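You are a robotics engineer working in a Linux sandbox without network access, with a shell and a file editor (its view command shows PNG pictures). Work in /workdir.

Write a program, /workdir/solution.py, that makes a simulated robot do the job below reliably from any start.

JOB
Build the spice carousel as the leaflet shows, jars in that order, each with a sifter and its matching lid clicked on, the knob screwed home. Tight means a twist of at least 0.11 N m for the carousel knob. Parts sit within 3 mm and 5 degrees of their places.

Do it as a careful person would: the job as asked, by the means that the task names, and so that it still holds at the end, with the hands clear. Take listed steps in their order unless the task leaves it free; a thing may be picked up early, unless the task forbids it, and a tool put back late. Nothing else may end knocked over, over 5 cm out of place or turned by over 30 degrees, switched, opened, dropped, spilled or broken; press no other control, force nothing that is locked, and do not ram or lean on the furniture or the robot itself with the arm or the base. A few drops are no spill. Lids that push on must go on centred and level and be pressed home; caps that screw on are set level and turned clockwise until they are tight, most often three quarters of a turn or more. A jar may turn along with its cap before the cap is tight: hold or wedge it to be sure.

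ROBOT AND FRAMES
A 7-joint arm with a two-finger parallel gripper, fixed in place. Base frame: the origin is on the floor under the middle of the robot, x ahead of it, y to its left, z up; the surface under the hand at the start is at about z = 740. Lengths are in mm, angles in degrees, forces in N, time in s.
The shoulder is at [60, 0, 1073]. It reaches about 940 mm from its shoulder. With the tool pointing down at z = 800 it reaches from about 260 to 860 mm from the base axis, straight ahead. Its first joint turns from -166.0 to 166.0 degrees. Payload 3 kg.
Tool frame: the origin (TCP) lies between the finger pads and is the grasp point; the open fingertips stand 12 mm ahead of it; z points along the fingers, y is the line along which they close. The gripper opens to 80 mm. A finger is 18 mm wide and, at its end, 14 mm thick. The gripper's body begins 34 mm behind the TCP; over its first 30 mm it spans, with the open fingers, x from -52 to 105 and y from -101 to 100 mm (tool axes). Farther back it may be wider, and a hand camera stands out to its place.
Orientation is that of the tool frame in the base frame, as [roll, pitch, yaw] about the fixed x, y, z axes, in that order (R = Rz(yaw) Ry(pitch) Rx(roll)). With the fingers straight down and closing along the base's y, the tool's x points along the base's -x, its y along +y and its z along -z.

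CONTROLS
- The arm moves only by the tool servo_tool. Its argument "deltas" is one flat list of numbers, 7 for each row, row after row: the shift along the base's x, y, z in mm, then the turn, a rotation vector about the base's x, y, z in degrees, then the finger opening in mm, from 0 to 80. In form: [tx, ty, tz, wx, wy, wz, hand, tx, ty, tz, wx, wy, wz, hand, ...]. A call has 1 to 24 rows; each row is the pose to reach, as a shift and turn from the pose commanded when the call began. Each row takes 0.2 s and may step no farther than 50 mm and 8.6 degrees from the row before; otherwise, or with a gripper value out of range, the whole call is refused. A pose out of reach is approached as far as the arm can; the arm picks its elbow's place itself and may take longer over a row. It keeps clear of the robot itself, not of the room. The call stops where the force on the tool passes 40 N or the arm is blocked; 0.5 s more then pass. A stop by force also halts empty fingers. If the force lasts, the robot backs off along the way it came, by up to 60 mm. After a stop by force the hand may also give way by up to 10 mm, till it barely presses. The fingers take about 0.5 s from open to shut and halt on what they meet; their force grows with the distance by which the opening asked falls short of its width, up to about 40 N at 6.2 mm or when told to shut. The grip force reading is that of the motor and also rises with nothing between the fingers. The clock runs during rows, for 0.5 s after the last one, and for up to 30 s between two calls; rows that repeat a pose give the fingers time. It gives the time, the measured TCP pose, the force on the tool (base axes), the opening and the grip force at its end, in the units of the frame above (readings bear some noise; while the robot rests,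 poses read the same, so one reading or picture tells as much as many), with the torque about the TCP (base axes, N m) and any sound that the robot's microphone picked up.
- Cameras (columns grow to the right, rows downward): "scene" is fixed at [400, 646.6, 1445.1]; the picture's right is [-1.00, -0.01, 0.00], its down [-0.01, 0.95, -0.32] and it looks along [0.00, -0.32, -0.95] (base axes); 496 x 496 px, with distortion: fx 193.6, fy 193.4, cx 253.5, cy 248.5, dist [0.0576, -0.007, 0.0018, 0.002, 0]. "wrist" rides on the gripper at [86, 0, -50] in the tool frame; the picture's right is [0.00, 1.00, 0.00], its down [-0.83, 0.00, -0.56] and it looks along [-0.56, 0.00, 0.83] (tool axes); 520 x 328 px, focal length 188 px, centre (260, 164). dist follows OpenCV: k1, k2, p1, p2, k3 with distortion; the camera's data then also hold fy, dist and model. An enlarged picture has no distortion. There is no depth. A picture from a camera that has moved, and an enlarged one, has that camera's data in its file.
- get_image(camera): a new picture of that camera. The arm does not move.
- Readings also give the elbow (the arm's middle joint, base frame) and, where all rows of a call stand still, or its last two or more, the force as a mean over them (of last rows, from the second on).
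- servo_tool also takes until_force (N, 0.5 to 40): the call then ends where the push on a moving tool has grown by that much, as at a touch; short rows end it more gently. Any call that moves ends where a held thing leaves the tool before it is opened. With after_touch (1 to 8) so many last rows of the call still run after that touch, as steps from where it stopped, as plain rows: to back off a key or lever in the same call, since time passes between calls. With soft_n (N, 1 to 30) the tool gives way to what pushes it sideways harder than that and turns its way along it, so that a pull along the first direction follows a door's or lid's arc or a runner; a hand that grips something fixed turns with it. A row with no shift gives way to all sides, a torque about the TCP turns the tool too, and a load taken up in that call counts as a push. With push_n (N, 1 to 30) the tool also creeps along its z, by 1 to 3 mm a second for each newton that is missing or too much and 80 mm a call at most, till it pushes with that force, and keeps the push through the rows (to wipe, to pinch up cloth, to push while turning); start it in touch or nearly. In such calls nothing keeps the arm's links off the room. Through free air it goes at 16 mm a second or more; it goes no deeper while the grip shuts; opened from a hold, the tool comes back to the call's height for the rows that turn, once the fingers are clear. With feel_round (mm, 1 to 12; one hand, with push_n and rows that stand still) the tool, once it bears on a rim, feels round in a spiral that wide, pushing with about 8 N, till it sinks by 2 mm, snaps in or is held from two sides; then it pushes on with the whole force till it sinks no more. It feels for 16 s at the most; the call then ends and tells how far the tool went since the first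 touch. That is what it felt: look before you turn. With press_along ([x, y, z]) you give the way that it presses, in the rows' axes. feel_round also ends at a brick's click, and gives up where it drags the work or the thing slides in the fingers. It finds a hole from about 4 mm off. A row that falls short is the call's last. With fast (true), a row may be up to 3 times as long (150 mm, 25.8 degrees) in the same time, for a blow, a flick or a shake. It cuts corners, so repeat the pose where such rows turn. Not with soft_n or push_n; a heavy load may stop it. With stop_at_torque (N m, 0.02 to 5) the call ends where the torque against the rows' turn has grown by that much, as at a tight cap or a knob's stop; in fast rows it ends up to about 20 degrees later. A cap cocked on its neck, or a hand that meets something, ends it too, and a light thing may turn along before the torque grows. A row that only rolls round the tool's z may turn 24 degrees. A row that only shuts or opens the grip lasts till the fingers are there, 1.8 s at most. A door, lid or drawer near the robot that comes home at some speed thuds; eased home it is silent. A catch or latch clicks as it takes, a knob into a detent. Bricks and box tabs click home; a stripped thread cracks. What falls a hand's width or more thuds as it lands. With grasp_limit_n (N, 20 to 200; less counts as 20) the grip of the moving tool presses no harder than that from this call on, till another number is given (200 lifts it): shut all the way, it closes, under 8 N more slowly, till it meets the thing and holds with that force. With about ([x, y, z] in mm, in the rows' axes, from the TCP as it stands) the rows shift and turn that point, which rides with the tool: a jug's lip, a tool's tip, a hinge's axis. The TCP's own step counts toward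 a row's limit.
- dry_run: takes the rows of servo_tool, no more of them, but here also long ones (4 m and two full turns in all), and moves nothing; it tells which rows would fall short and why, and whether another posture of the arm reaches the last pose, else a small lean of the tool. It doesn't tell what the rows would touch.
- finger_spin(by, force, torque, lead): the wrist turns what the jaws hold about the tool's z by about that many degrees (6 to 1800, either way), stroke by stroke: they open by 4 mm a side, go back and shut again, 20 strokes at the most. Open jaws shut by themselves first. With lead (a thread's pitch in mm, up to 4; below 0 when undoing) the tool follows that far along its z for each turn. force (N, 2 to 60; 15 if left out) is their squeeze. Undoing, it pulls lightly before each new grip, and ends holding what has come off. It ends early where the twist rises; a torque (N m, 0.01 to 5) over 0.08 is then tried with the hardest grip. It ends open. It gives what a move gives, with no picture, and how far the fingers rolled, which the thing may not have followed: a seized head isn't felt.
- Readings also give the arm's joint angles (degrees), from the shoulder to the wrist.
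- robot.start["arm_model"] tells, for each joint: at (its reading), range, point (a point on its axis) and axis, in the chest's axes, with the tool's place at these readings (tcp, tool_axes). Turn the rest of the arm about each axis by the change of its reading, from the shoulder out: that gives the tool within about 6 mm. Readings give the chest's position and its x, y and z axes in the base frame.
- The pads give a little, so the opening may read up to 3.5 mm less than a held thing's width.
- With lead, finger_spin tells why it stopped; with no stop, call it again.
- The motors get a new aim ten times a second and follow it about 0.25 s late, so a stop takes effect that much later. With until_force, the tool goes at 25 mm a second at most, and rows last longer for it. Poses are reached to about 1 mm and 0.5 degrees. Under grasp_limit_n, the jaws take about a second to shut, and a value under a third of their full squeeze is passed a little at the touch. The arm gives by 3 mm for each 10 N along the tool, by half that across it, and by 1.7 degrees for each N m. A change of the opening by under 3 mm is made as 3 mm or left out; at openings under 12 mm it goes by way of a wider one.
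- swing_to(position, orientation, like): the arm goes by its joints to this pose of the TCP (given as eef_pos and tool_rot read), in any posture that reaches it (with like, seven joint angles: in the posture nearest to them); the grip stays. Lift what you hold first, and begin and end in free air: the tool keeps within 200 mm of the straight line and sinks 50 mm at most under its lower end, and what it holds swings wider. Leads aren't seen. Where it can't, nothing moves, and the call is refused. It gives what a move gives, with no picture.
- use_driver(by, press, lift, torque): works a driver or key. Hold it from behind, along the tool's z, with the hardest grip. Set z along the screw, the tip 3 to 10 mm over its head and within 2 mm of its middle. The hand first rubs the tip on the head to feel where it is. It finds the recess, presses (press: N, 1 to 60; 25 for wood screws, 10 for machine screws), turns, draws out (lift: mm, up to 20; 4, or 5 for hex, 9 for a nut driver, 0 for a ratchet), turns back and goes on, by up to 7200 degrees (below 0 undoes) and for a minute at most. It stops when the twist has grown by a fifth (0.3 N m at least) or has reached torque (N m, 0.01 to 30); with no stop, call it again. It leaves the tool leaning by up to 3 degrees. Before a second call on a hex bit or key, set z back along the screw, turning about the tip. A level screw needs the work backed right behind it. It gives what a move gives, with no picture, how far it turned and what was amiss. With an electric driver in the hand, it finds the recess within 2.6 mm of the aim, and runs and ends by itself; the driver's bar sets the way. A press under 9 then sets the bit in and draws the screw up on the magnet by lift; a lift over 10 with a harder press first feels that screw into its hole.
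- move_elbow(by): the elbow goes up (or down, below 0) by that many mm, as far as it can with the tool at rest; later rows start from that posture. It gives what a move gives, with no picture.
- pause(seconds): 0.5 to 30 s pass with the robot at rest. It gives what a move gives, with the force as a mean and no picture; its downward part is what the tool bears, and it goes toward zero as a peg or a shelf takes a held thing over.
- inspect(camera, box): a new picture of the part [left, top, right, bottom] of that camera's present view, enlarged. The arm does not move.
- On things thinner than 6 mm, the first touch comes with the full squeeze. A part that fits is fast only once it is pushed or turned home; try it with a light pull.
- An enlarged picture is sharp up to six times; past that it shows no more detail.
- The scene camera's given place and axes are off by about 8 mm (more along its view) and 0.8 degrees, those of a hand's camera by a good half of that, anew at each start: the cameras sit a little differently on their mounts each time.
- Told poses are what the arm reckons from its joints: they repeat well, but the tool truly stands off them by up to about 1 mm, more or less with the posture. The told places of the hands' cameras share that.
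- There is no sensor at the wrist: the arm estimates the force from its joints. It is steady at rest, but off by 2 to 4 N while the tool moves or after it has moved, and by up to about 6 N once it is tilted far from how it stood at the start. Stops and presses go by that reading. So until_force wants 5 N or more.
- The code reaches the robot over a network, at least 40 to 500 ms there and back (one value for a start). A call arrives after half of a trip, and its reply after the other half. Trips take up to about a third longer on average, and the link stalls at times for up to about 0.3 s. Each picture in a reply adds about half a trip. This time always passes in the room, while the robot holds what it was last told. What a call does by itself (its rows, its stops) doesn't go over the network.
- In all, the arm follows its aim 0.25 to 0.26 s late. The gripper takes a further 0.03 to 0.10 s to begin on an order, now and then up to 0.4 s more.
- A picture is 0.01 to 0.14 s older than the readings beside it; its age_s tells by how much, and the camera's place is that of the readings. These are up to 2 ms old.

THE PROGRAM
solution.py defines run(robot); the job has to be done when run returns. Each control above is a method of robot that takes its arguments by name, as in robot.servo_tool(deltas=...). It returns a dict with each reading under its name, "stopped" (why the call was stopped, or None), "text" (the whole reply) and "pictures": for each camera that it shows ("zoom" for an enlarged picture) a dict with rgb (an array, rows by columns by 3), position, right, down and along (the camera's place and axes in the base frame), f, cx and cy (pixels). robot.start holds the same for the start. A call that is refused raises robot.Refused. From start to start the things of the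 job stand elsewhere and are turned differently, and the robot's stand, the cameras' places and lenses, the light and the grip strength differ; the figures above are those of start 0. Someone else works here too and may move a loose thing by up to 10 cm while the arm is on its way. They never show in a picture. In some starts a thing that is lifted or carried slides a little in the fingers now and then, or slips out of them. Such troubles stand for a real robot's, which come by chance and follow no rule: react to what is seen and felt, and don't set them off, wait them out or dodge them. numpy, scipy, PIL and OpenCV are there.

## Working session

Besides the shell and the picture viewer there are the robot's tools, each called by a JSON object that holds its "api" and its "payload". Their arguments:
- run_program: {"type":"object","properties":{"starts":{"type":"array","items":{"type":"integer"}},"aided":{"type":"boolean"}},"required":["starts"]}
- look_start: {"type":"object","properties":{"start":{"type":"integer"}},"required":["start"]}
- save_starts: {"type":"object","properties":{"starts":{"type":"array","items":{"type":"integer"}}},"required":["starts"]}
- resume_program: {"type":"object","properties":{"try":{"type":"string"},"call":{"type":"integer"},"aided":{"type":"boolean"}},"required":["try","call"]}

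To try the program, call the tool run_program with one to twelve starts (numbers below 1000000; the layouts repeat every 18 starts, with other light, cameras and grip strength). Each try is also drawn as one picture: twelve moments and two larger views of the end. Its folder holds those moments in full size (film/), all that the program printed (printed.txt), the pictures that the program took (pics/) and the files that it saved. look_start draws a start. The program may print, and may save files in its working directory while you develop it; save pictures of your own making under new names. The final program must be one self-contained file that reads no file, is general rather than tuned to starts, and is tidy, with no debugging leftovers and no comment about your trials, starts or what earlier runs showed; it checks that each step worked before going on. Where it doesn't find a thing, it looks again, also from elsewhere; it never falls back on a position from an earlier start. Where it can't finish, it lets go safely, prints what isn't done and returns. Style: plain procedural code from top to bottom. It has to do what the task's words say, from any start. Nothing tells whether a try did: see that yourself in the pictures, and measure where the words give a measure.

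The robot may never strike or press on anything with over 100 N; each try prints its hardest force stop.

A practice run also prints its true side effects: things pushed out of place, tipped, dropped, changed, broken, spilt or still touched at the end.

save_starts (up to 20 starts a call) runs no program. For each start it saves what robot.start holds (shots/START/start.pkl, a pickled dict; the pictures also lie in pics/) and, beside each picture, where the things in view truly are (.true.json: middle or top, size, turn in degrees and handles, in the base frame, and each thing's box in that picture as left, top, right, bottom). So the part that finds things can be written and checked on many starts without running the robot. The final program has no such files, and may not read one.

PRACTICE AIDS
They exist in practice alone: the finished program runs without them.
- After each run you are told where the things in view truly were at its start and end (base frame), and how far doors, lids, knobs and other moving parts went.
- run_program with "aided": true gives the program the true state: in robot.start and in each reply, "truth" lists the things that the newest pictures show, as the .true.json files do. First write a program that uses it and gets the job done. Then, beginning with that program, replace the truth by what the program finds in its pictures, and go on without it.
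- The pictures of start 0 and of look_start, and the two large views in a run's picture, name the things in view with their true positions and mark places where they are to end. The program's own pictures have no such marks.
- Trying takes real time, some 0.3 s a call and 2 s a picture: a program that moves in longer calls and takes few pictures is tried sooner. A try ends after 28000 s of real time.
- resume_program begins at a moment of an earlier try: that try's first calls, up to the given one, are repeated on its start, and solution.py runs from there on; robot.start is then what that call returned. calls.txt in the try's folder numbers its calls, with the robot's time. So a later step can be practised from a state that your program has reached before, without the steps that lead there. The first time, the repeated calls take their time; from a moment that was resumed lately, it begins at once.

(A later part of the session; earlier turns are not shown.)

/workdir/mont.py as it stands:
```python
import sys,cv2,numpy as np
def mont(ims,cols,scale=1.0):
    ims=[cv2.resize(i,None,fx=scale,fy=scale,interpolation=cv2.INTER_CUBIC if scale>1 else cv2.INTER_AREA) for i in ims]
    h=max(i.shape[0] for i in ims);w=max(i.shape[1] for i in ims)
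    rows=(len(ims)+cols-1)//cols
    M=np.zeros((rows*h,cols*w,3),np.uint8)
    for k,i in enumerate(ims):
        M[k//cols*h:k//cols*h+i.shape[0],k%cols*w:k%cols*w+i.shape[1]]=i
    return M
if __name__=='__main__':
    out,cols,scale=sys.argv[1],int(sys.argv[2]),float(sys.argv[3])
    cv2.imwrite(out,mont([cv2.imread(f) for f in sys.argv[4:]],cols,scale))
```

{"api": "run_program", "payload": {"starts": [89,96,74,78,99,100,101,102,103,104,105,106], "aided": false}}

```text
start 89: the program ran to its end; ended at 1053 s after 492 calls; force stops 0; side effects: none; picture: runs/057_start89/film.png
truly, at the start (base frame, mm): carousel base middle [656.0, -40.0, 831.0], turned -93.0 degrees; glide ring middle [400.0, 457.0, 745.0], turned -93.0 degrees; carousel deck middle [621.0, 170.0, 761.0], turned 12.0 degrees; carousel column middle [724.0, -220.0, 784.0], turned 115.0 degrees; brass carousel collar middle [479.0, 236.0, 744.0], turned 163.0 degrees; sage spice jar middle [663.0, -574.0, 779.0], turned 118.0 degrees; spice sifter middle [512.0, -10.0, 747.0], turned 84.0 degrees; paprika spice jar middle [651.0, -232.0, 779.0], turned 102.0 degrees; spice sifter middle [755.0, -453.0, 747.0], turned 122.0 degrees; turmeric spice jar middle [819.0, 112.0, 779.0], turned -5.0 degrees; spice sifter middle [524.0, -392.0, 747.0], turned -70.0 degrees; garlic spice jar middle [815.0, -311.0, 779.0], turned -4.0 degrees; spice sifter middle [568.0, -223.0, 747.0], turned 160.0 degrees; pepper spice jar middle [790.0, -124.0, 779.0], turned 60.0 degrees; spice sifter middle [500.0, -490.0, 747.0], turned -157.0 degrees; carousel knob middle [808.0, 310.0, 757.0], turned 74.0 degrees
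truly, at the end (base frame, mm): carousel base middle [656.0, -40.0, 831.0], turned -93.0 degrees; carousel deck middle [658.0, -40.0, 789.0], turned -36.0 degrees; carousel column middle [657.0, -40.0, 854.0], turned 115.0 degrees; brass carousel collar middle [657.0, -40.0, 902.0], turned 160.0 degrees; sage spice jar middle [691.0, -87.0, 815.0], turned 51.0 degrees; paprika spice jar middle [713.0, -22.0, 815.0], turned -87.0 degrees; turmeric spice jar middle [658.0, 18.0, 815.0], turned 6.0 degrees; garlic spice jar middle [603.0, -21.0, 815.0], turned 26.0 degrees; pepper spice jar middle [622.0, -86.0, 815.0], turned 48.0 degrees; carousel knob middle [656.0, -40.0, 925.0], turned 72.0 degrees; green spice lid middle [691.0, -87.0, 855.0], turned 26.0 degrees; red spice lid middle [713.0, -22.0, 855.0], turned 39.0 degrees; yellow spice lid middle [658.0, 18.0, 855.0], turned 53.0 degrees; white spice lid middle [603.0, -21.0, 855.0], turned -148.0 degrees; black spice lid middle [622.0, -86.0, 855.0], turned -178.0 degrees; spice carousel leaflet middle [961.0, -3.0, 873.0], turned -92.0 degrees
The carousel is built.

start 96: the program ran to its end; ended at 913 s after 461 calls; force stops 0; side effects: none; picture: runs/057_start96/film.png
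truly, at the start (base frame, mm): carousel base middle [389.0, 402.0, 831.0], turned -88.0 degrees; glide ring middle [250.0, 515.0, 745.0], turned 74.0 degrees; carousel deck middle [216.0, 780.0, 761.0], turned -125.0 degrees; carousel column middle [585.0, 607.0, 784.0], turned -9.0 degrees; brass carousel collar middle [-7.0, 738.0, 744.0], turned 44.0 degrees; sage spice jar middle [819.0, 267.0, 779.0], turned -148.0 degrees; spice sifter middle [329.0, 246.0, 747.0], turned -133.0 degrees; paprika spice jar middle [765.0, 199.0, 779.0], turned -112.0 degrees; spice sifter middle [798.0, 449.0, 747.0], turned -99.0 degrees; turmeric spice jar middle [621.0, 383.0, 779.0], turned -121.0 degrees; spice sifter middle [660.0, 522.0, 747.0], turned 0.0 degrees; garlic spice jar middle [916.0, 167.0, 779.0], turned -59.0 degrees; spice sifter middle [579.0, 325.0, 747.0], turned 99.0 degrees; pepper spice jar middle [724.0, 409.0, 779.0], turned -142.0 degrees; spice sifter middle [533.0, 510.0, 747.0], turned 3.0 degrees; carousel knob middle [384.0, 639.0, 757.0], turned 140.0 degrees
truly, at the end (base frame, mm): carousel deck middle [387.0, 401.0, 789.0], turned -121.0 degrees; carousel column middle [389.0, 402.0, 854.0], turned 7.0 degrees; brass carousel collar middle [388.0, 402.0, 902.0], turned 46.0 degrees; sage spice jar middle [445.0, 406.0, 815.0], turned 153.0 degrees; paprika spice jar middle [401.0, 459.0, 815.0], turned -72.0 degrees; turmeric spice jar middle [338.0, 432.0, 815.0], turned 2.0 degrees; pepper spice jar middle [409.0, 349.0, 815.0], turned -149.0 degrees; carousel knob middle [389.0, 402.0, 925.0], turned 145.0 degrees; green spice lid middle [445.0, 406.0, 855.0], turned 48.0 degrees; red spice lid middle [401.0, 459.0, 855.0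], turned -161.0 degrees; yellow spice lid middle [338.0, 432.0, 855.0], turned 55.0 degrees; white spice lid middle [344.0, 365.0, 855.0], turned 72.0 degrees; black spice lid middle [409.0, 349.0, 855.0], turned -131.0 degrees
The carousel is built.

start 74: the program ran to its end; ended at 930 s after 478 calls; force stops 0; side effects: none; picture: runs/057_start74/film.png
truly, at the start (base frame, mm): carousel base middle [624.0, -22.0, 831.0], turned -90.0 degrees; glide ring middle [805.0, 245.0, 745.0], turned 92.0 degrees; carousel deck middle [529.0, 187.0, 761.0], turned -89.0 degrees; carousel column middle [700.0, 123.0, 784.0], turned 79.0 degrees; brass carousel collar middle [687.0, 437.0, 744.0], turned -137.0 degrees; sage spice jar middle [527.0, -511.0, 779.0], turned 166.0 degrees; spice sifter middle [452.0, -374.0, 747.0], turned 80.0 degrees; paprika spice jar middle [687.0, -420.0, 779.0], turned -118.0 degrees; spice sifter middle [763.0, -63.0, 747.0], turned 130.0 degrees; turmeric spice jar middle [728.0, -270.0, 779.0], turned 102.0 degrees; spice sifter middle [783.0, -172.0, 747.0], turned 29.0 degrees; garlic spice jar middle [402.0, -121.0, 779.0], turned 69.0 degrees; spice sifter middle [716.0, -579.0, 747.0], turned 16.0 degrees; pepper spice jar middle [705.0, -182.0, 779.0], turned -168.0 degrees; spice sifter middle [762.0, -403.0, 747.0], turned 11.0 degrees; carousel knob middle [451.0, 366.0, 757.0], turned -172.0 degrees
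truly, at the end (base frame, mm): carousel base middle [624.0, -22.0, 831.0], turned -90.0 degrees; carousel deck middle [625.0, -23.0, 789.0], turned -89.0 degrees; carousel column middle [624.0, -22.0, 854.0], turned 85.0 degrees; brass carousel collar middle [624.0, -23.0, 902.0], turned -137.0 degrees; sage spice jar middle [672.0, -56.0, 815.0], turned 75.0 degrees; paprika spice jar middle [672.0, 13.0, 815.0], turned -81.0 degrees; turmeric spice jar middle [607.0, 33.0, 815.0], turned -51.0 degrees; garlic spice jar middle [567.0, -23.0, 815.0], turned -152.0 degrees; pepper spice jar middle [607.0, -78.0, 815.0], turned -135.0 degrees; carousel knob middle [624.0, -22.0, 925.0], turned -170.0 degrees; green spice lid middle [672.0, -56.0, 855.0], turned -60.0 degrees; red spice lid middle [672.0, 13.0, 855.0], turned -176.0 degrees; yellow spice lid middle [607.0, 33.0, 855.0], turned -5.0 degrees; white spice lid middle [567.0, -23.0, 855.0], turned 0.0 degrees; black spice lid middle [607.0, -78.0, 855.0], turned 145.0 degrees; spice carousel leaflet middle [964.0, -25.0, 873.0], turned -90.0 degrees
The carousel is built.

start 78: the program ran to its end; ended at 941 s after 457 calls; force stops 0; side effects: none; picture: runs/057_start78/film.png
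truly, at the start (base frame, mm): carousel base middle [389.0, 402.0, 831.0], turned -88.0 degrees; glide ring middle [250.0, 515.0, 745.0], turned 74.0 degrees; carousel deck middle [216.0, 780.0, 761.0], turned -125.0 degrees; carousel column middle [585.0, 607.0, 784.0], turned -9.0 degrees; brass carousel collar middle [-7.0, 738.0, 744.0], turned 44.0 degrees; sage spice jar middle [819.0, 267.0, 779.0], turned -148.0 degrees; spice sifter middle [329.0, 246.0, 747.0], turned -133.0 degrees; paprika spice jar middle [764.0, 199.0, 779.0], turned -112.0 degrees; spice sifter middle [798.0, 449.0, 747.0], turned -99.0 degrees; turmeric spice jar middle [621.0, 383.0, 779.0], turned -121.0 degrees; spice sifter middle [660.0, 522.0, 747.0], turned 0.0 degrees; garlic spice jar middle [916.0, 167.0, 779.0], turned -59.0 degrees; spice sifter middle [579.0, 325.0, 747.0], turned 99.0 degrees; pepper spice jar middle [724.0, 409.0, 779.0], turned -142.0 degrees; spice sifter middle [533.0, 510.0, 747.0], turned 3.0 degrees; carousel knob middle [384.0, 639.0, 757.0], turned 140.0 degrees
truly, at the end (base frame, mm): carousel base middle [389.0, 402.0, 831.0], turned -88.0 degrees; carousel deck middle [388.0, 401.0, 789.0], turned -124.0 degrees; carousel column middle [389.0, 402.0, 854.0], turned -8.0 degrees; brass carousel collar middle [389.0, 402.0, 902.0], turned 45.0 degrees; sage spice jar middle [447.0, 404.0, 815.0], turned 157.0 degrees; paprika spice jar middle [405.0, 457.0, 815.0], turned -80.0 degrees; turmeric spice jar middle [341.0, 433.0, 815.0], turned -1.0 degrees; garlic spice jar middle [344.0, 365.0, 815.0], turned -6.0 degrees; pepper spice jar middle [410.0, 347.0, 815.0], turned -154.0 degrees; carousel knob middle [389.0, 402.0, 925.0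], turned 144.0 degrees; green spice lid middle [447.0, 404.0, 855.0], turned 45.0 degrees; red spice lid middle [405.0, 457.0, 855.0], turned -162.0 degrees; yellow spice lid middle [341.0, 433.0, 855.0], turned 46.0 degrees; white spice lid middle [344.0, 365.0, 855.0], turned 69.0 degrees; black spice lid middle [410.0, 347.0, 855.0], turned 77.0 degrees
The carousel is built.

start 99: the program ran to its end; ended at 1022 s after 501 calls; force stops 0; side effects: none; picture: runs/057_start99/film.png
truly, at the start (base frame, mm): carousel base middle [622.0, 23.0, 831.0], turned 99.0 degrees; glide ring middle [413.0, 191.0, 745.0], turned -118.0 degrees; carousel deck middle [678.0, 313.0, 761.0], turned 20.0 degrees; carousel column middle [527.0, 219.0, 784.0], turned 159.0 degrees; brass carousel collar middle [504.0, 409.0, 744.0], turned -13.0 degrees; sage spice jar middle [903.0, -319.0, 779.0], turned 107.0 degrees; spice sifter middle [743.0, -221.0, 747.0], turned 71.0 degrees; paprika spice jar middle [740.0, -455.0, 779.0], turned -42.0 degrees; spice sifter middle [765.0, -32.0, 747.0], turned 16.0 degrees; turmeric spice jar middle [824.0, -287.0, 779.0], turned 70.0 degrees; spice sifter middle [450.0, -247.0, 747.0], turned 126.0 degrees; garlic spice jar middle [770.0, -101.0, 779.0], turned -67.0 degrees; spice sifter middle [591.0, -450.0, 747.0], turned 16.0 degrees; pepper spice jar middle [650.0, -122.0, 779.0], turned 70.0 degrees; spice sifter middle [406.0, -379.0, 747.0], turned 3.0 degrees; carousel knob middle [762.0, 61.0, 757.0], turned 121.0 degrees
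truly, at the end (base frame, mm): carousel base middle [622.0, 23.0, 831.0], turned 99.0 degrees; carousel deck middle [622.0, 24.0, 789.0], turned 23.0 degrees; carousel column middle [622.0, 23.0, 854.0], turned 158.0 degrees; brass carousel collar middle [622.0, 23.0, 902.0], turned -17.0 degrees; sage spice jar middle [680.0, 28.0, 815.0], turned 13.0 degrees; paprika spice jar middle [634.0, 80.0, 815.0], turned -12.0 degrees; turmeric spice jar middle [572.0, 54.0, 815.0], turned 145.0 degrees; garlic spice jar middle [578.0, -14.0, 815.0], turned -87.0 degrees; pepper spice jar middle [644.0, -30.0, 815.0], turned 74.0 degrees; carousel knob middle [622.0, 23.0, 925.0], turned 120.0 degrees; green spice lid middle [680.0, 29.0, 855.0], turned -134.0 degrees; red spice lid middle [634.0, 80.0, 855.0], turned 66.0 degrees; yellow spice lid middle [572.0, 54.0, 855.0], turned -5.0 degrees; white spice lid middle [578.0, -14.0, 855.0], turned 174.0 degrees; black spice lid middle [644.0, -30.0, 855.0], turned -64.0 degrees; spice carousel leaflet middle [964.0, 45.0, 873.0], turned -89.0 degrees
The carousel is built.

start 100: the program ran to its end; ended at 999 s after 484 calls; force stops 0; side effects: none; picture: runs/057_start100/film.png
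truly, at the start (base frame, mm): carousel base middle [608.0, 73.0, 831.0], turned -97.0 degrees; glide ring middle [421.0, 520.0, 745.0], turned -70.0 degrees; carousel deck middle [586.0, 316.0, 761.0], turned 132.0 degrees; carousel column middle [824.0, 356.0, 784.0], turned 11.0 degrees; brass carousel collar middle [694.0, 539.0, 744.0], turned -19.0 degrees; sage spice jar middle [754.0, 67.0, 779.0], turned 67.0 degrees; spice sifter middle [799.0, 138.0, 747.0], turned 1.0 degrees; paprika spice jar middle [742.0, -327.0, 779.0], turned -180.0 degrees; spice sifter middle [855.0, -382.0, 747.0], turned -13.0 degrees; turmeric spice jar middle [442.0, 105.0, 779.0], turned 148.0 degrees; spice sifter middle [471.0, -10.0, 747.0], turned -11.0 degrees; garlic spice jar middle [677.0, -248.0, 779.0], turned -26.0 degrees; spice sifter middle [602.0, -69.0, 747.0], turned -49.0 degrees; pepper spice jar middle [787.0, 244.0, 779.0], turned 68.0 degrees; spice sifter middle [779.0, -239.0, 747.0], turned 173.0 degrees; carousel knob middle [753.0, 348.0, 757.0], turned -143.0 degrees
truly, at the end (base frame, mm): carousel base middle [608.0, 73.0, 831.0], turned -97.0 degrees; carousel deck middle [607.0, 74.0, 789.0], turned 163.0 degrees; carousel column middle [607.0, 73.0, 854.0], turned 7.0 degrees; brass carousel collar middle [607.0, 73.0, 902.0], turned -17.0 degrees; sage spice jar middle [665.0, 75.0, 815.0], turned 70.0 degrees; paprika spice jar middle [624.0, 129.0, 815.0], turned -161.0 degrees; turmeric spice jar middle [560.0, 106.0, 815.0], turned -139.0 degrees; garlic spice jar middle [562.0, 39.0, 815.0], turned 94.0 degrees; pepper spice jar middle [626.0, 19.0, 815.0], turned -135.0 degrees; carousel knob middle [608.0, 73.0, 925.0],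 turned -136.0 degrees; green spice lid middle [665.0, 75.0, 855.0], turned -50.0 degrees; red spice lid middle [624.0, 129.0, 855.0], turned -47.0 degrees; yellow spice lid middle [560.0, 106.0, 855.0], turned 105.0 degrees; white spice lid middle [562.0, 39.0, 855.0], turned 141.0 degrees; black spice lid middle [626.0, 19.0, 855.0], turned 54.0 degrees; spice carousel leaflet middle [964.0, 75.0, 873.0], turned -90.0 degrees
The carousel is built.

start 101: the program ran to its end; ended at 902 s after 457 calls; force stops 0; side effects: none; picture: runs/057_start101/film.png
truly, at the start (base frame, mm): carousel base middle [569.0, 449.0, 831.0], turned 43.0 degrees; glide ring middle [287.0, 807.0, 745.0], turned -20.0 degrees; carousel deck middle [329.0, 602.0, 761.0], turned 146.0 degrees; carousel column middle [157.0, 527.0, 784.0], turned -37.0 degrees; brass carousel collar middle [395.0, 467.0, 744.0], turned -145.0 degrees; sage spice jar middle [463.0, 171.0, 779.0], turned -59.0 degrees; spice sifter middle [542.0, 629.0, 747.0], turned 78.0 degrees; paprika spice jar middle [580.0, 26.0, 779.0], turned -140.0 degrees; spice sifter middle [908.0, 122.0, 747.0], turned -101.0 degrees; turmeric spice jar middle [715.0, 409.0, 779.0], turned 47.0 degrees; spice sifter middle [450.0, 365.0, 747.0], turned 12.0 degrees; garlic spice jar middle [675.0, 225.0, 779.0], turned 58.0 degrees; spice sifter middle [701.0, 332.0, 747.0], turned 137.0 degrees; pepper spice jar middle [885.0, 240.0, 779.0], turned -179.0 degrees; spice sifter middle [511.0, 231.0, 747.0], turned 21.0 degrees; carousel knob middle [480.0, 659.0, 757.0], turned -142.0 degrees
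truly, at the end (base frame, mm): carousel base middle [569.0, 449.0, 831.0], turned 43.0 degrees; carousel deck middle [569.0, 450.0, 789.0], turned 146.0 degrees; carousel column middle [569.0, 449.0, 854.0], turned -38.0 degrees; brass carousel collar middle [569.0, 449.0, 902.0], turned -144.0 degrees; sage spice jar middle [625.0, 434.0, 815.0], turned 107.0 degrees; paprika spice jar middle [602.0, 498.0, 815.0], turned 22.0 degrees; turmeric spice jar middle [534.0, 496.0, 815.0], turned -97.0 degrees; garlic spice jar middle [515.0, 430.0, 815.0], turned 136.0 degrees; pepper spice jar middle [572.0, 392.0, 815.0], turned 160.0 degrees; carousel knob middle [569.0, 449.0, 925.0], turned -143.0 degrees; green spice lid middle [625.0, 434.0, 855.0], turned -95.0 degrees; red spice lid middle [602.0, 498.0, 855.0], turned 78.0 degrees; yellow spice lid middle [534.0, 496.0, 855.0], turned -158.0 degrees; white spice lid middle [515.0, 430.0, 855.0], turned -54.0 degrees; black spice lid middle [572.0, 392.0, 855.0], turned -60.0 degrees; spice carousel leaflet middle [715.0, 689.0, 873.0], turned -45.0 degrees
The carousel is built.

start 102: the program ran to its end; ended at 1088 s after 524 calls; force stops 0; side effects: none; picture: runs/057_start102/film.png
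truly, at the start (base frame, mm): carousel base middle [715.0, 30.0, 831.0], turned -164.0 degrees; glide ring middle [565.0, 467.0, 745.0], turned 166.0 degrees; carousel deck middle [565.0, 259.0, 761.0], turned -79.0 degrees; carousel column middle [830.0, 228.0, 784.0], turned -7.0 degrees; brass carousel collar middle [470.0, 521.0, 744.0], turned -127.0 degrees; sage spice jar middle [555.0, -236.0, 779.0], turned -125.0 degrees; spice sifter middle [634.0, -292.0, 747.0], turned 82.0 degrees; paprika spice jar middle [428.0, -472.0, 779.0], turned 14.0 degrees; spice sifter middle [722.0, -141.0, 747.0], turned -167.0 degrees; turmeric spice jar middle [714.0, -215.0, 779.0], turned 59.0 degrees; spice sifter middle [860.0, -353.0, 747.0], turned 25.0 degrees; garlic spice jar middle [519.0, -58.0, 779.0], turned -130.0 degrees; spice sifter middle [638.0, -386.0, 747.0], turned -80.0 degrees; pepper spice jar middle [536.0, -449.0, 779.0], turned -102.0 degrees; spice sifter middle [857.0, -292.0, 747.0], turned -172.0 degrees; carousel knob middle [713.0, 455.0, 757.0], turned -129.0 degrees
truly, at the end (base frame, mm): carousel base middle [715.0, 30.0, 831.0], turned -164.0 degrees; carousel deck middle [715.0, 30.0, 789.0], turned -79.0 degrees; carousel column middle [715.0, 30.0, 854.0], turned 16.0 degrees; brass carousel collar middle [715.0, 30.0, 902.0], turned -127.0 degrees; sage spice jar middle [768.0, 6.0, 815.0], turned 83.0 degrees; paprika spice jar middle [755.0, 73.0, 815.0], turned 119.0 degrees; turmeric spice jar middle [687.0, 81.0, 815.0], turned 139.0 degrees; garlic spice jar middle [658.0, 19.0, 815.0], turned -22.0 degrees; pepper spice jar middle [708.0, -27.0, 815.0], turned -66.0 degrees; carousel knob middle [715.0, 30.0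, 925.0], turned -132.0 degrees; green spice lid middle [768.0, 6.0, 855.0], turned -56.0 degrees; red spice lid middle [755.0, 73.0, 855.0], turned -174.0 degrees; yellow spice lid middle [687.0, 81.0, 855.0], turned -179.0 degrees; white spice lid middle [658.0, 19.0, 855.0], turned -129.0 degrees; black spice lid middle [708.0, -27.0, 855.0], turned -90.0 degrees; spice carousel leaflet middle [964.0, 36.0, 873.0], turned -89.0 degrees
The carousel is built.

start 103: the program ran to its end; ended at 867 s after 461 calls; force stops 0; side effects: none; picture: runs/057_start103/film.png
truly, at the start (base frame, mm): carousel base middle [594.0, 80.0, 831.0], turned -89.0 degrees; glide ring middle [572.0, 454.0, 745.0], turned 81.0 degrees; carousel deck middle [569.0, 289.0, 761.0], turned 3.0 degrees; carousel column middle [823.0, 115.0, 784.0], turned 104.0 degrees; brass carousel collar middle [690.0, 489.0, 744.0], turned 128.0 degrees; sage spice jar middle [808.0, -394.0, 779.0], turned -94.0 degrees; spice sifter middle [614.0, -252.0, 747.0], turned 35.0 degrees; paprika spice jar middle [694.0, -427.0, 779.0], turned -11.0 degrees; spice sifter middle [904.0, -215.0, 747.0], turned -8.0 degrees; turmeric spice jar middle [840.0, -220.0, 779.0], turned -19.0 degrees; spice sifter middle [674.0, -48.0, 747.0], turned 53.0 degrees; garlic spice jar middle [770.0, -39.0, 779.0], turned -23.0 degrees; spice sifter middle [794.0, -139.0, 747.0], turned -75.0 degrees; pepper spice jar middle [595.0, -161.0, 779.0], turned -114.0 degrees; spice sifter middle [483.0, -230.0, 747.0], turned -178.0 degrees; carousel knob middle [751.0, 268.0, 757.0], turned 155.0 degrees
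truly, at the end (base frame, mm): carousel base middle [594.0, 80.0, 831.0], turned -89.0 degrees; carousel deck middle [595.0, 81.0, 789.0], turned 6.0 degrees; carousel column middle [594.0, 80.0, 854.0], turned 106.0 degrees; brass carousel collar middle [594.0, 80.0, 902.0], turned 132.0 degrees; sage spice jar middle [652.0, 69.0, 815.0], turned -140.0 degrees; paprika spice jar middle [623.0, 132.0, 815.0], turned 30.0 degrees; turmeric spice jar middle [556.0, 125.0, 815.0], turned 64.0 degrees; garlic spice jar middle [541.0, 58.0, 815.0], turned -168.0 degrees; pepper spice jar middle [601.0, 24.0, 815.0], turned -71.0 degrees; carousel knob middle [594.0, 80.0, 925.0], turned 159.0 degrees; green spice lid middle [652.0, 69.0, 855.0], turned -108.0 degrees; red spice lid middle [624.0, 132.0, 855.0], turned 1.0 degrees; yellow spice lid middle [556.0, 125.0, 855.0], turned -104.0 degrees; white spice lid middle [541.0, 58.0, 855.0], turned 45.0 degrees; black spice lid middle [601.0, 24.0, 855.0], turned -11.0 degrees; spice carousel leaflet middle [964.0, 75.0, 873.0], turned -90.0 degrees
The carousel is built.

start 104: the program ran to its end; ended at 373 s after 174 calls; force stops 0; side effects: none; picture: runs/057_start104/film.png
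truly, at the start (base frame, mm): carousel base middle [661.0, -22.0, 831.0], turned 3.0 degrees; glide ring middle [760.0, 241.0, 745.0], turned 88.0 degrees; carousel deck middle [501.0, 245.0, 761.0], turned -25.0 degrees; carousel column middle [801.0, -197.0, 784.0], turned 152.0 degrees; brass carousel collar middle [668.0, 478.0, 744.0], turned -24.0 degrees; sage spice jar middle [530.0, -235.0, 779.0], turned 168.0 degrees; spice sifter middle [505.0, -60.0, 747.0], turned 93.0 degrees; paprika spice jar middle [586.0, -497.0, 779.0], turned -124.0 degrees; spice sifter middle [616.0, -248.0, 747.0], turned 102.0 degrees; turmeric spice jar middle [643.0, -174.0, 779.0], turned -171.0 degrees; spice sifter middle [503.0, -153.0, 747.0], turned 163.0 degrees; garlic spice jar middle [642.0, -394.0, 779.0], turned -170.0 degrees; spice sifter middle [471.0, -363.0, 747.0], turned 170.0 degrees; pepper spice jar middle [690.0, -558.0, 779.0], turned 82.0 degrees; spice sifter middle [733.0, -215.0, 747.0], turned 56.0 degrees; carousel knob middle [856.0, 386.0, 757.0], turned 60.0 degrees
truly, at the end (base frame, mm): carousel base middle [661.0, -22.0, 831.0], turned 3.0 degrees; glide ring middle [758.0, 250.0, 745.0], turned 84.0 degrees; carousel deck middle [501.0, 245.0, 761.0], turned -25.0 degrees; brass carousel collar middle [668.0, 478.0, 744.0], turned -24.0 degrees; sage spice jar middle [530.0, -235.0, 779.0], turned 168.0 degrees; spice sifter middle [505.0, -60.0, 747.0], turned 93.0 degrees; turmeric spice jar middle [643.0, -174.0, 779.0], turned -171.0 degrees; spice sifter middle [503.0, -153.0, 747.0], turned 163.0 degrees; spice sifter middle [471.0, -363.0, 747.0], turned 170.0 degrees; pepper spice jar middle [690.0, -558.0, 779.0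], turned 82.0 degrees; carousel knob middle [856.0, 386.0, 757.0], turned 60.0 degrees; red spice lid middle [392.0, -468.0, 751.0], turned 146.0 degrees; yellow spice lid middle [804.0, -51.0, 751.0], turned -137.0 degrees; white spice lid middle [826.0, -345.0, 751.0], turned 167.0 degrees; black spice lid middle [371.0, -260.0, 751.0], turned -163.0 degrees
ring: it sits badly in the fingers
ring: it sits badly in the fingers
ring: it sits badly in the fingers
ring: it sits badly in the fingers
ring: it sits badly in the fingers
Stopped: the ring can't be mounted. Not done: ring, deck, sage jar, paprika jar, turmeric jar, garlic jar, pepper jar, sage sifter, paprika sifter, turmeric sifter, garlic sifter, pepper sifter, sage lid, paprika lid, turmeric lid, garlic lid, pepper lid, column, collar, knob.

start 105: the program ran to its end; ended at 934 s after 485 calls; force stops 0; side effects: none; picture: runs/057_start105/film.png
truly, at the start (base frame, mm): carousel base middle [641.0, -55.0, 831.0], turned 81.0 degrees; glide ring middle [511.0, 108.0, 745.0], turned 66.0 degrees; carousel deck middle [475.0, 333.0, 761.0], turned 107.0 degrees; carousel column middle [637.0, 294.0, 784.0], turned 53.0 degrees; brass carousel collar middle [389.0, -73.0, 744.0], turned 23.0 degrees; sage spice jar middle [707.0, -493.0, 779.0], turned 64.0 degrees; spice sifter middle [514.0, -343.0, 747.0], turned -130.0 degrees; paprika spice jar middle [740.0, -280.0, 779.0], turned 158.0 degrees; spice sifter middle [817.0, -67.0, 747.0], turned 6.0 degrees; turmeric spice jar middle [801.0, -359.0, 779.0], turned 8.0 degrees; spice sifter middle [684.0, -191.0, 747.0], turned -161.0 degrees; garlic spice jar middle [662.0, -598.0, 779.0], turned 129.0 degrees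; spice sifter middle [709.0, -416.0, 747.0], turned -147.0 degrees; pepper spice jar middle [790.0, -149.0, 779.0], turned -154.0 degrees; spice sifter middle [599.0, -306.0, 747.0], turned 106.0 degrees; carousel knob middle [867.0, 195.0, 757.0], turned -27.0 degrees
truly, at the end (base frame, mm): carousel base middle [641.0, -55.0, 831.0], turned 80.0 degrees; carousel deck middle [640.0, -54.0, 789.0], turned 141.0 degrees; carousel column middle [641.0, -55.0, 854.0], turned 23.0 degrees; brass carousel collar middle [640.0, -55.0, 902.0], turned 24.0 degrees; sage spice jar middle [677.0, -9.0, 815.0], turned 82.0 degrees; paprika spice jar middle [608.0, -7.0, 815.0], turned 40.0 degrees; turmeric spice jar middle [585.0, -70.0, 815.0], turned 112.0 degrees; garlic spice jar middle [639.0, -113.0, 815.0], turned 6.0 degrees; pepper spice jar middle [695.0, -76.0, 815.0], turned -176.0 degrees; carousel knob middle [641.0, -55.0, 925.0], turned -22.0 degrees; green spice lid middle [677.0, -9.0, 855.0], turned -98.0 degrees; red spice lid middle [608.0, -7.0, 855.0], turned 142.0 degrees; yellow spice lid middle [585.0, -70.0, 855.0], turned 108.0 degrees; white spice lid middle [639.0, -113.0, 855.0], turned -28.0 degrees; black spice lid middle [695.0, -76.0, 855.0], turned -48.0 degrees; spice carousel leaflet middle [966.0, -75.0, 873.0], turned -90.0 degrees
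The carousel is built.

start 106: the program ran to its end; ended at 993 s after 490 calls; force stops 0; side effects: none; picture: runs/057_start106/film.png
truly, at the start (base frame, mm): carousel base middle [530.0, 68.0, 831.0], turned 177.0 degrees; glide ring middle [627.0, 522.0, 745.0], turned 107.0 degrees; carousel deck middle [500.0, 311.0, 761.0], turned 29.0 degrees; carousel column middle [699.0, 288.0, 784.0], turned 11.0 degrees; brass carousel collar middle [817.0, 384.0, 744.0], turned -146.0 degrees; sage spice jar middle [682.0, 3.0, 779.0], turned 146.0 degrees; spice sifter middle [789.0, 72.0, 747.0], turned 99.0 degrees; paprika spice jar middle [672.0, -166.0, 779.0], turned 123.0 degrees; spice sifter middle [710.0, -418.0, 747.0], turned 19.0 degrees; turmeric spice jar middle [777.0, -152.0, 779.0], turned 57.0 degrees; spice sifter middle [357.0, -361.0, 747.0], turned -140.0 degrees; garlic spice jar middle [805.0, -265.0, 779.0], turned -175.0 degrees; spice sifter middle [836.0, -410.0, 747.0], turned 110.0 degrees; pepper spice jar middle [560.0, -296.0, 779.0], turned 52.0 degrees; spice sifter middle [640.0, -369.0, 747.0], turned 72.0 degrees; carousel knob middle [755.0, 251.0, 757.0], turned -79.0 degrees
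truly, at the end (base frame, mm): carousel base middle [529.0, 68.0, 831.0], turned 177.0 degrees; carousel deck middle [530.0, 69.0, 789.0], turned 34.0 degrees; carousel column middle [530.0, 69.0, 854.0], turned 10.0 degrees; brass carousel collar middle [530.0, 68.0, 902.0], turned -150.0 degrees; sage spice jar middle [585.0, 85.0, 815.0], turned 149.0 degrees; paprika spice jar middle [531.0, 127.0, 815.0], turned -167.0 degrees; turmeric spice jar middle [475.0, 88.0, 815.0], turned 129.0 degrees; garlic spice jar middle [494.0, 22.0, 815.0], turned -54.0 degrees; pepper spice jar middle [562.0, 20.0, 815.0], turned 87.0 degrees; carousel knob middle [529.0, 68.0, 925.0], turned -73.0 degrees; green spice lid middle [585.0, 85.0, 855.0], turned 78.0 degrees; red spice lid middle [531.0, 127.0, 855.0], turned -164.0 degrees; yellow spice lid middle [475.0, 88.0, 855.0], turned 164.0 degrees; white spice lid middle [494.0, 22.0, 855.0], turned 153.0 degrees; black spice lid middle [562.0, 20.0, 855.0], turned 28.0 degrees
The carousel is built.
```

```bash
cd /workdir && cp core.py core_v4.py && grep -h UNTWIST runs/057*/log.txt; sed -n 1,90p runs/057_start104/log.txt | cut -c1-220; ls runs/057_start104/pics | grep png | tr '\n' ' '
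```

```text
 328.3 c167  UNTWIST [163.7, -65.2, -110.8, 84.4, -73.0, 50.7, -154.5] [724.3, 409.7, 954.8]
 336.2 c170  UNTWISTED [38.2, 0.2, -6.6, 128.8, 7.1, 26.3, -193.3] [571.0, 315.4, 1060.0]
 315.0 c168  UNTWIST [163.7, -65.5, -110.5, 84.2, -73.8, 51.1, -154.2] [724.8, 410.2, 954.5]
 322.8 c171  UNTWISTED [77.5, 0.2, -46.1, 128.8, 8.1, 26.5, -194.1] [570.8, 315.0, 1060.3]
   5.3 c2       elbow [-42.0, 22.4, -31.4, 97.9, -23.4, 70.6, -70.6] -> [-42.0, 22.5, -31.4, 97.9, -23.4, 70.6, -70.6] [0.0, 0.0, 0.0]
   9.5 c5       elbow [-32.6, 21.4, -25.1, 97.8, -26.0, 71.3, -69.3] -> [-32.6, 21.3, -25.1, 97.8, -26.1, 71.3, -69.3] [0.2, 0.0, 0.2]
  31.0 c22      elbow [42.1, 22.5, 28.3, 95.7, -43.6, 80.2, -59.5] -> [42.1, 22.5, 28.3, 95.7, -43.6, 80.2, -59.5] [-0.1, 0.0, 0.0]
  34.5 c25      elbow [52.0, 23.3, 34.5, 96.1, -45.9, 80.9, -58.0] -> [66.6, 20.5, 16.8, 96.7, -39.7, 77.3, -61.2] [0.4, 0.4, 0.3]
  36.0 c26   found {'base': [665.0, -15.0]}
  36.0 c26   found {'deck': [504.0, 251.0]}
  44.8 c28      see deck 22 score 0.77 d [-3.79, -7.62, -0.03] 
  49.4 c30      see deck 22 score 0.74 d [-6.4, -6.24, 0.18] 
  55.9 c32      see deck 22 score 0.73 d [-2.06, -3.3, -0.07] 
  61.4 c34      see deck 22 score 0.75 d [-5.38, -2.78, 0.05] 
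  64.8 c36      elbow [64.9, 0.5, -36.4, 121.7, -1.1, 48.4, -170.4] -> [64.9, 0.5, -36.4, 121.8, -1.3, 48.2, -170.3] [0.0, -0.2, -0.2]
  65.9 c37      see deck 22 score 0.71 d [-4.59, -1.94, 0.11] 
  65.9 c37   calib [2.25, -3.62, -0.58, -0.71, 0.07, 0.19, -1.45]
  71.5 c39      elbow [53.8, 27.7, -50.3, 98.7, -13.7, 68.1, -76.5] -> [23.4, 20.1, -13.7, 97.5, -30.2, 73.0, -66.5] [0.1, -0.7, -0.2]
  73.4 c40      see base 115 score 0.69 d [-1.48, -6.2, 0.0] 
  77.7 c42   leaflet [868.0, -13.0, 740.0] [0.5, -0.03, 0.87]
  77.7 c42   found {'ring': [758.0, 242.0], 'sage jar': [533.0, -235.0], 'paprika jar': [586.0, -493.0], 'turmeric jar': [643.0, -175.0], 'garlic jar': [641.0, -393.0], 'pepper jar': [688.0, -555.0], 'sage sifter': [505.
  77.7 c42   STATE ring
  77.7 c42   pick ring [758.0, 242.0, 740.0] r739 ('turn 75 lean 38', [0.0, 0.0, 17.0], 0, 0)
 106.3 c45      see ring 20 score 0.72 d [0.65, -4.42, 0.0] 
 108.4 c47      see ring 6 score 0.58 d [-0.97, -1.92, 0.0] 
 117.3 c52      held ring score 0.87 d [3.75, -0.26, -9.21] tilt [0.0, 0.0]
 117.3 c52   TROUBLE <run_path>.Trouble: it sits badly in the fingers ['mount', 'put_on', 'line_up', 'measure_load'] [658.5, 29.1, 963.5] 49.1
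 120.0 c53   set_down ring
 130.3 c56      down left 0.0 foot -1.0 F [1.2, 1.6, 1.8] open 49.1
 136.7 c60      see base 115 score 0.66 d [-0.59, -1.11, 0.0] 
 139.7 c62   suspects ring 19 [[758.0, 244.0], [876.0, 188.0], [597.0, 49.0]]
 148.3 c64      examine ring score 0.76 [760.0, 244.0, 740.0, 0.0, 0.0] tilt 0
 151.0 c66      examine ring score 0.00 [881.0, 182.0, 766.0, -89.0, -1.0] tilt 89
 154.3 c68      examine ring score 0.00 [602.0, 27.0, 766.0, -45.0, -80.0] tilt 92
 154.3 c68   STATE ring
 154.3 c68   pick ring [760.0, 244.0, 740.0] r741 ('turn 82 lean 38', [0.0, 0.0, 17.0], 0, 0)
 159.6 c71      see ring 20 score 0.74 d [-0.34, -4.22, 0.0] 
 161.7 c73      see ring 6 score 0.57 d [-0.76, -2.04, 0.0] 
 171.3 c78      held ring score 0.87 d [4.39, 0.04, -9.2] tilt [0.0, 0.0]
 171.3 c78   TROUBLE <run_path>.Trouble: it sits badly in the fingers ['mount', 'put_on', 'line_up', 'measure_load'] [651.4, 27.3, 963.3] 49.9
 173.7 c79   set_down ring
 184.1 c82      down left 0.4 foot -0.6 F [0.4, 2.0, 3.5] open 49.9
 190.8 c86      see base 115 score 0.70 d [0.31, -0.06, 0.0] 
 193.9 c88   suspects ring 19 [[759.0, 245.0], [875.0, 190.0], [599.0, 53.0]]
 202.2 c90      examine ring score 0.81 [760.0, 246.0, 740.0, 0.0, 0.0] tilt 0
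 204.9 c92      examine ring score 0.00 [881.0, 191.0, 766.0, 89.0, -3.0] tilt 89
 208.3 c94      examine ring score 0.00 [614.0, 41.0, 766.0, -72.0, -55.0] tilt 91
 208.3 c94   STATE ring
 208.3 c94   pick ring [760.0, 246.0, 740.0] r742 ('turn 82 lean 38', [0.0, 0.0, 17.0], 0, 0)
 213.6 c97      see ring 20 score 0.73 d [-0.18, -3.9, 0.0] 
 215.6 c99      see ring 6 score 0.59 d [-0.74, -1.98, 0.0] 
 224.7 c104     held ring score 0.85 d [4.09, -0.52, -8.92] tilt [0.0, 0.0]
 224.7 c104  TROUBLE <run_path>.Trouble: it sits badly in the fingers ['mount', 'put_on', 'line_up', 'measure_load'] [651.3, 27.1, 962.9] 49.9
 227.2 c105  set_down ring
 236.3 c108     down left 0.4 foot -0.6 F [0.1, 0.7, 1.9] open 49.9
 243.0 c112     see base 115 score 0.67 d [-0.49, 0.18, 0.0] 
 246.1 c114  suspects ring 19 [[759.0, 247.0], [599.0, 52.0], [731.0, 243.0]]
 254.5 c116     examine ring score 0.82 [761.0, 247.0, 740.0, 0.0, 0.0] tilt 0
 258.0 c118     examine ring score 0.00 [607.0, 34.0, 766.0, -61.0, -67.0] tilt 91
 261.4 c120     examine ring score 0.42 [725.0, 241.0, 766.0, 7.0, 89.0] tilt 89
 261.4 c120  STATE ring
 261.4 c120  pick ring [761.0, 247.0, 740.0] r743 ('turn 90 lean 38', [0.0, 0.0, 17.0], 0, 0)
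 266.1 c123     see ring 20 score 0.73 d [0.51, -4.2, 0.0] 
 268.1 c125     see ring 6 score 0.60 d [-0.61, -1.89, 0.0] 
 277.2 c130     held ring score 0.86 d [3.5, 0.44, -9.19] tilt [0.0, 0.0]
 277.2 c130  TROUBLE <run_path>.Trouble: it sits badly in the fingers ['mount', 'put_on', 'line_up', 'measure_load'] [644.5, 25.6, 962.8] 49.9
 279.7 c131  set_down ring
 288.9 c134     down left -0.2 foot -1.2 F [1.3, -0.4, 0.6] open 49.9
 295.4 c138     see base 115 score 0.66 d [0.6, 0.11, 0.0] 
 298.5 c140  suspects ring 19 [[757.0, 249.0], [599.0, 53.0], [734.0, 270.0]]
 306.9 c142     examine ring score 0.78 [759.0, 249.0, 740.0, 0.0, 0.0] tilt 0
 310.4 c144     examine ring score 0.00 [609.0, 36.0, 766.0, -69.0, -61.0] tilt 92
 314.2 c146     examine ring score 0.47 [735.0, 276.0, 766.0, 71.0, 56.0] tilt 91
 314.2 c146  STATE ring
 314.2 c146  pick ring [759.0, 249.0, 740.0] r742 ('turn 90 lean 38', [0.0, 0.0, 17.0], 0, 0)
 319.0 c149     see ring 20 score 0.72 d [0.53, -3.85, 0.0] 
 321.1 c151     see ring 6 score 0.59 d [-0.67, -1.8, 0.0] 
 330.9 c156     held ring score 0.89 d [3.8, 0.46, -8.57] tilt [0.0, 0.0]
 330.9 c156  TROUBLE <run_path>.Trouble: it sits badly in the fingers ['mount', 'put_on', 'line_up', 'measure_load'] [645.3, 25.3, 961.9] 49.9
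 333.4 c157  set_down ring
 343.4 c160     down left -0.2 foot -1.2 F [0.9, 1.0, 1.8] open 49.9
 350.2 c164     see base 115 score 0.66 d [0.3, 0.09, 0.0] 
 353.2 c166  suspects ring 20 [[757.0, 250.0], [596.0, 50.0], [726.0, 266.0]]
 361.7 c168     examine ring score 0.77 [758.0, 251.0, 740.0, 0.0, 0.0] tilt 0
 365.2 c170     examine ring score 0.00 [603.0, 27.0, 766.0, -46.0, -80.0] tilt 92
 368.8 c172     examine ring score 0.48 [734.0, 277.0, 766.0, 78.0, 48.0] tilt 91
 368.8 c172  TROUBLE <run_path>.Trouble: the ring can't be mounted ['run', 'mount'] [713.5, 297.7, 1049.6] 80.0
 372.8 c174  END 0 {'base': [663.6, -22.5]}
000_scene.png 000_wrist.png 004_zoom.png 008_zoom.png 010_zoom.png 012_zoom.png 015_zoom.png 018_zoom.png 020_zoom.png 022_zoom.png 025_zoom.png 029_zoom.png 033_zoom.png 036_zoom.png 038_zoom.png 041_zoom.png 044_zoom.png 047_zoom.png 051_zoom.png 054_wrist.png 058_zoom.png 060_zoom.png 067_zoom.png 077_zoom.png 079_zoom.png 082_zoom.png 084_zoom.png 086_zoom.png 090_zoom.png 092_zoom.png 098_zoom.png 108_zoom.png 110_zoom.png 113_zoom.png 115_zoom.png 117_zoom.png 121_zoom.png 123_zoom.png 128_zoom.png 138_zoom.png 140_zoom.png 143_zoom.png 145_zoom.png 147_zoom.png 150_zoom.png 153_zoom.png 158_zoom.png 167_zoom.png 170_zoom.png 172_zoom.png 174_zoom.png 177_zoom.png 180_zoom.png 182_zoom.png 188_zoom.png 197_zoom.png 199_zoom.png 201_zoom.png 203_zoom.png 206_zoom.png 
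```

```bash
cd /workdir && P=runs/057_start104/pics; python3 mont.py /tmp/m.png 3 0.82 $P/038_zoom.png $P/041_zoom.png $P/044_zoom.png $P/047_zoom.png $P/051_zoom.png $P/058_zoom.png $P/060_zoom.png $P/067_zoom.png $P/036_zoom.png; for f in runs/057*/log.txt runs/052*/log.txt; do echo ${f:5:12} $(grep calib $f | cut -c14-) $(grep -m2 'see ring' $f | cut -c24-) $(grep -m1 'held ring' $f | cut -c25-70); done
```

```text
057_start100 calib [6.56, 0.92, -0.55, 0.4, 0.02, -0.31, -0.91] g 20 score 0.89 d [0.11, 1.32, 0.0] g 6 score 0.81 d [0.82, -0.21, 0.0] g score 0.84 d [0.24, 0.61, -1.78] tilt [0.0,
057_start101 calib [-0.79, 1.23, 1.96, -0.05, -0.16, 0.36, -0.46] g 20 score 0.94 d [-1.57, -0.57, 0.0] g 6 score 0.83 d [0.06, -0.32, 0.0] g score 0.92 d [0.41, -0.45, -1.15] tilt [0.0,
057_start102 calib [-0.35, 1.73, 4.34, -0.28, -0.61, 0.78, -0.21] g 20 score 0.87 d [-0.45, 0.33, 0.0] g 6 score 0.87 d [-0.26, -0.26, 0.0] g score 0.88 d [0.53, 0.06, -0.97] tilt [0.0,
057_start103 calib [-0.86, -3.23, 0.39, -0.52, -0.03, -0.27, -0.09] g 20 score 0.85 d [0.46, -0.21, 0.0] g 6 score 0.83 d [0.27, 0.07, 0.0] g score 0.86 d [0.52, -0.22, -0.52] tilt [0.0,
057_start104 calib [2.25, -3.62, -0.58, -0.71, 0.07, 0.19, -1.45] g 20 score 0.72 d [0.65, -4.42, 0.0] g 6 score 0.58 d [-0.97, -1.92, 0.0] g score 0.87 d [3.75, -0.26, -9.21] tilt [0.0,
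057_start105 calib [-4.43, 0.75, 1.46, -0.12, 0.16, -0.27, -0.16] g 20 score 0.83 d [0.17, 0.11, 0.0] g 6 score 0.85 d [-0.31, -0.18, 0.0] g score 0.91 d [0.74, -1.06, -0.83] tilt [0.0,
057_start106 calib [-1.05, 3.87, 6.45, 0.03, -0.19, -0.16, -0.36] g 20 score 0.92 d [-1.14, 1.09, 0.0] g 6 score 0.04 d [-2.23, 2.47, 0.0] g score 0.90 d [0.64, 0.28, -1.09] tilt [0.0,
057_start74/ calib [-2.02, 0.96, -1.43, -0.31, -0.22, 0.18, -0.64] g 20 score 0.94 d [-0.15, 0.23, 0.0] g 6 score 0.76 d [0.2, -0.55, 0.0] g score 0.86 d [1.35, 0.28, -1.85] tilt [0.0,
057_start78/ calib [-1.27, -3.37, 2.75, -0.12, 0.46, 0.05, -0.74] g 20 score 0.79 d [-0.46, 0.3, 0.0] g 6 score 0.80 d [-0.17, -0.49, 0.0] g score 0.88 d [1.1, 0.99, -2.03] tilt [0.0, 0
057_start89/ calib [-7.94, 4.57, 3.84, 0.13, 0.34, -0.1, -0.35] g 20 score 0.90 d [-0.23, 0.22, 0.0] g 6 score 0.86 d [0.18, 0.07, 0.0] g score 0.88 d [0.65, -0.43, -1.4] tilt [0.0,
057_start96/ calib [0.46, 0.11, 5.07, 0.08, 0.16, 0.17, -0.2] g 20 score 0.82 d [-0.23, -0.21, 0.0] g 6 score 0.81 d [0.31, -0.27, 0.0] g score 0.92 d [0.19, 0.17, -0.33] tilt [0.0,
057_start99/ calib [-3.28, 2.22, 2.71, -0.08, 0.28, -0.49, -0.24] g 20 score 0.86 d [0.06, 2.55, 0.0] g 6 score 0.83 d [0.63, 0.54, 0.0] g score 0.90 d [0.55, -0.37, -0.88] tilt [0.0,
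052_start63/ calib [-2.66, 2.35, 7.39, -0.1, 0.43, -0.18, -0.32] g 20 score 0.79 d [-0.3, -0.19, 0.0] g 6 score 0.76 d [0.06, -0.07, 0.0] g score 0.86 d [0.71, -1.09, -1.44] tilt [0.0,
052_start65/ calib [1.02, -3.9, 3.1, 0.01, 0.12, 0.35, -0.39] g 20 score 0.91 d [-0.69, 0.28, 0.0] g 6 score 0.79 d [0.83, 0.04, 0.0] g score 0.85 d [0.9, -0.12, -1.4] tilt [0.0, 0
052_start66/ calib [-0.51, -4.67, 2.87, -0.33, -0.14, -0.36, -0.37] g 20 score 0.80 d [0.46, 0.17, 0.0] g 6 score 0.80 d [-0.47, -0.26, 0.0] g score 0.87 d [2.13, 0.47, -1.02] tilt [0.0,
052_start78/ calib [-1.84, -3.05, 1.37, -0.09, 0.54, 0.06, -0.27] g 20 score 0.79 d [-0.07, 0.01, 0.0] g 6 score 0.80 d [0.26, 0.48, 0.0] g score 0.90 d [0.45, 0.58, -1.06] tilt [0.0,
052_start79/ calib [-1.12, 3.49, 7.5, 0.15, -0.47, -0.1, -0.47] g 20 score 0.84 d [-0.53, 0.1, 0.0] g 6 score 0.00 d [-1.49, 5.2, 0.0] g score 0.90 d [0.64, -0.16, -1.16] tilt [0.0,
052_start80/ calib [-4.33, -1.04, 3.7, 0.25, 0.72, 0.04, -0.8] g 20 score 0.86 d [0.25, 0.56, 0.0] g 6 score 0.81 d [0.11, -0.32, 0.0] g score 0.91 d [0.9, -0.26, -1.85] tilt [0.0,
052_start81/ calib [-0.16, 0.6, 2.84, 0.13, 0.57, -0.36, -0.48] g 20 score 0.84 d [1.88, 1.73, 0.0] g 6 score 0.75 d [0.32, 0.22, 0.0] g score 0.87 d [0.47, -1.0, -1.57] tilt [0.0,
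052_start82/ calib [-1.53, -1.19, -2.08, 0.16, 0.36, -0.25, -0.34] g 20 score 0.89 d [0.3, 0.52, 0.0] g 6 score 0.90 d [-0.21, -0.14, 0.0] g score 0.91 d [0.94, 0.27, -1.49] tilt [0.0,
052_start83/ calib [1.55, 0.63, 1.71, 0.36, 0.15, 0.35, -0.83] g 20 score 0.88 d [-0.11, -0.25, 0.0] g 6 score 0.77 d [0.01, 0.62, 0.0] g score 0.90 d [0.93, 0.27, -2.33] tilt [0.0,
052_start84/ calib [-2.07, 0.58, -1.71, 0.16, 0.36, 0.67, -0.38] g 20 score 0.88 d [-0.7, 0.58, 0.0] g 6 score 0.86 d [-0.11, 0.32, 0.0] g score 0.89 d [0.67, -0.15, -1.38] tilt [0.0,
052_start85/ calib [-6.75, -0.71, -7.48, -0.16, -0.41, 0.23, -0.6] g 20 score 0.91 d [0.6, -0.69, 0.0] g 6 score 0.83 d [0.43, -0.61, 0.0] g score 0.91 d [1.23, 0.79, -1.79] tilt [0.0,
052_start86/ calib [-2.45, 3.98, -3.57, 0.53, -0.41, -0.16, -0.56] g 20 score 0.92 d [-0.18, -0.43, 0.0] g 6 score 0.06 d [0.91, 5.69, 0.0] g score 0.89 d [0.31, -0.08, -1.82] tilt [0.0,
```

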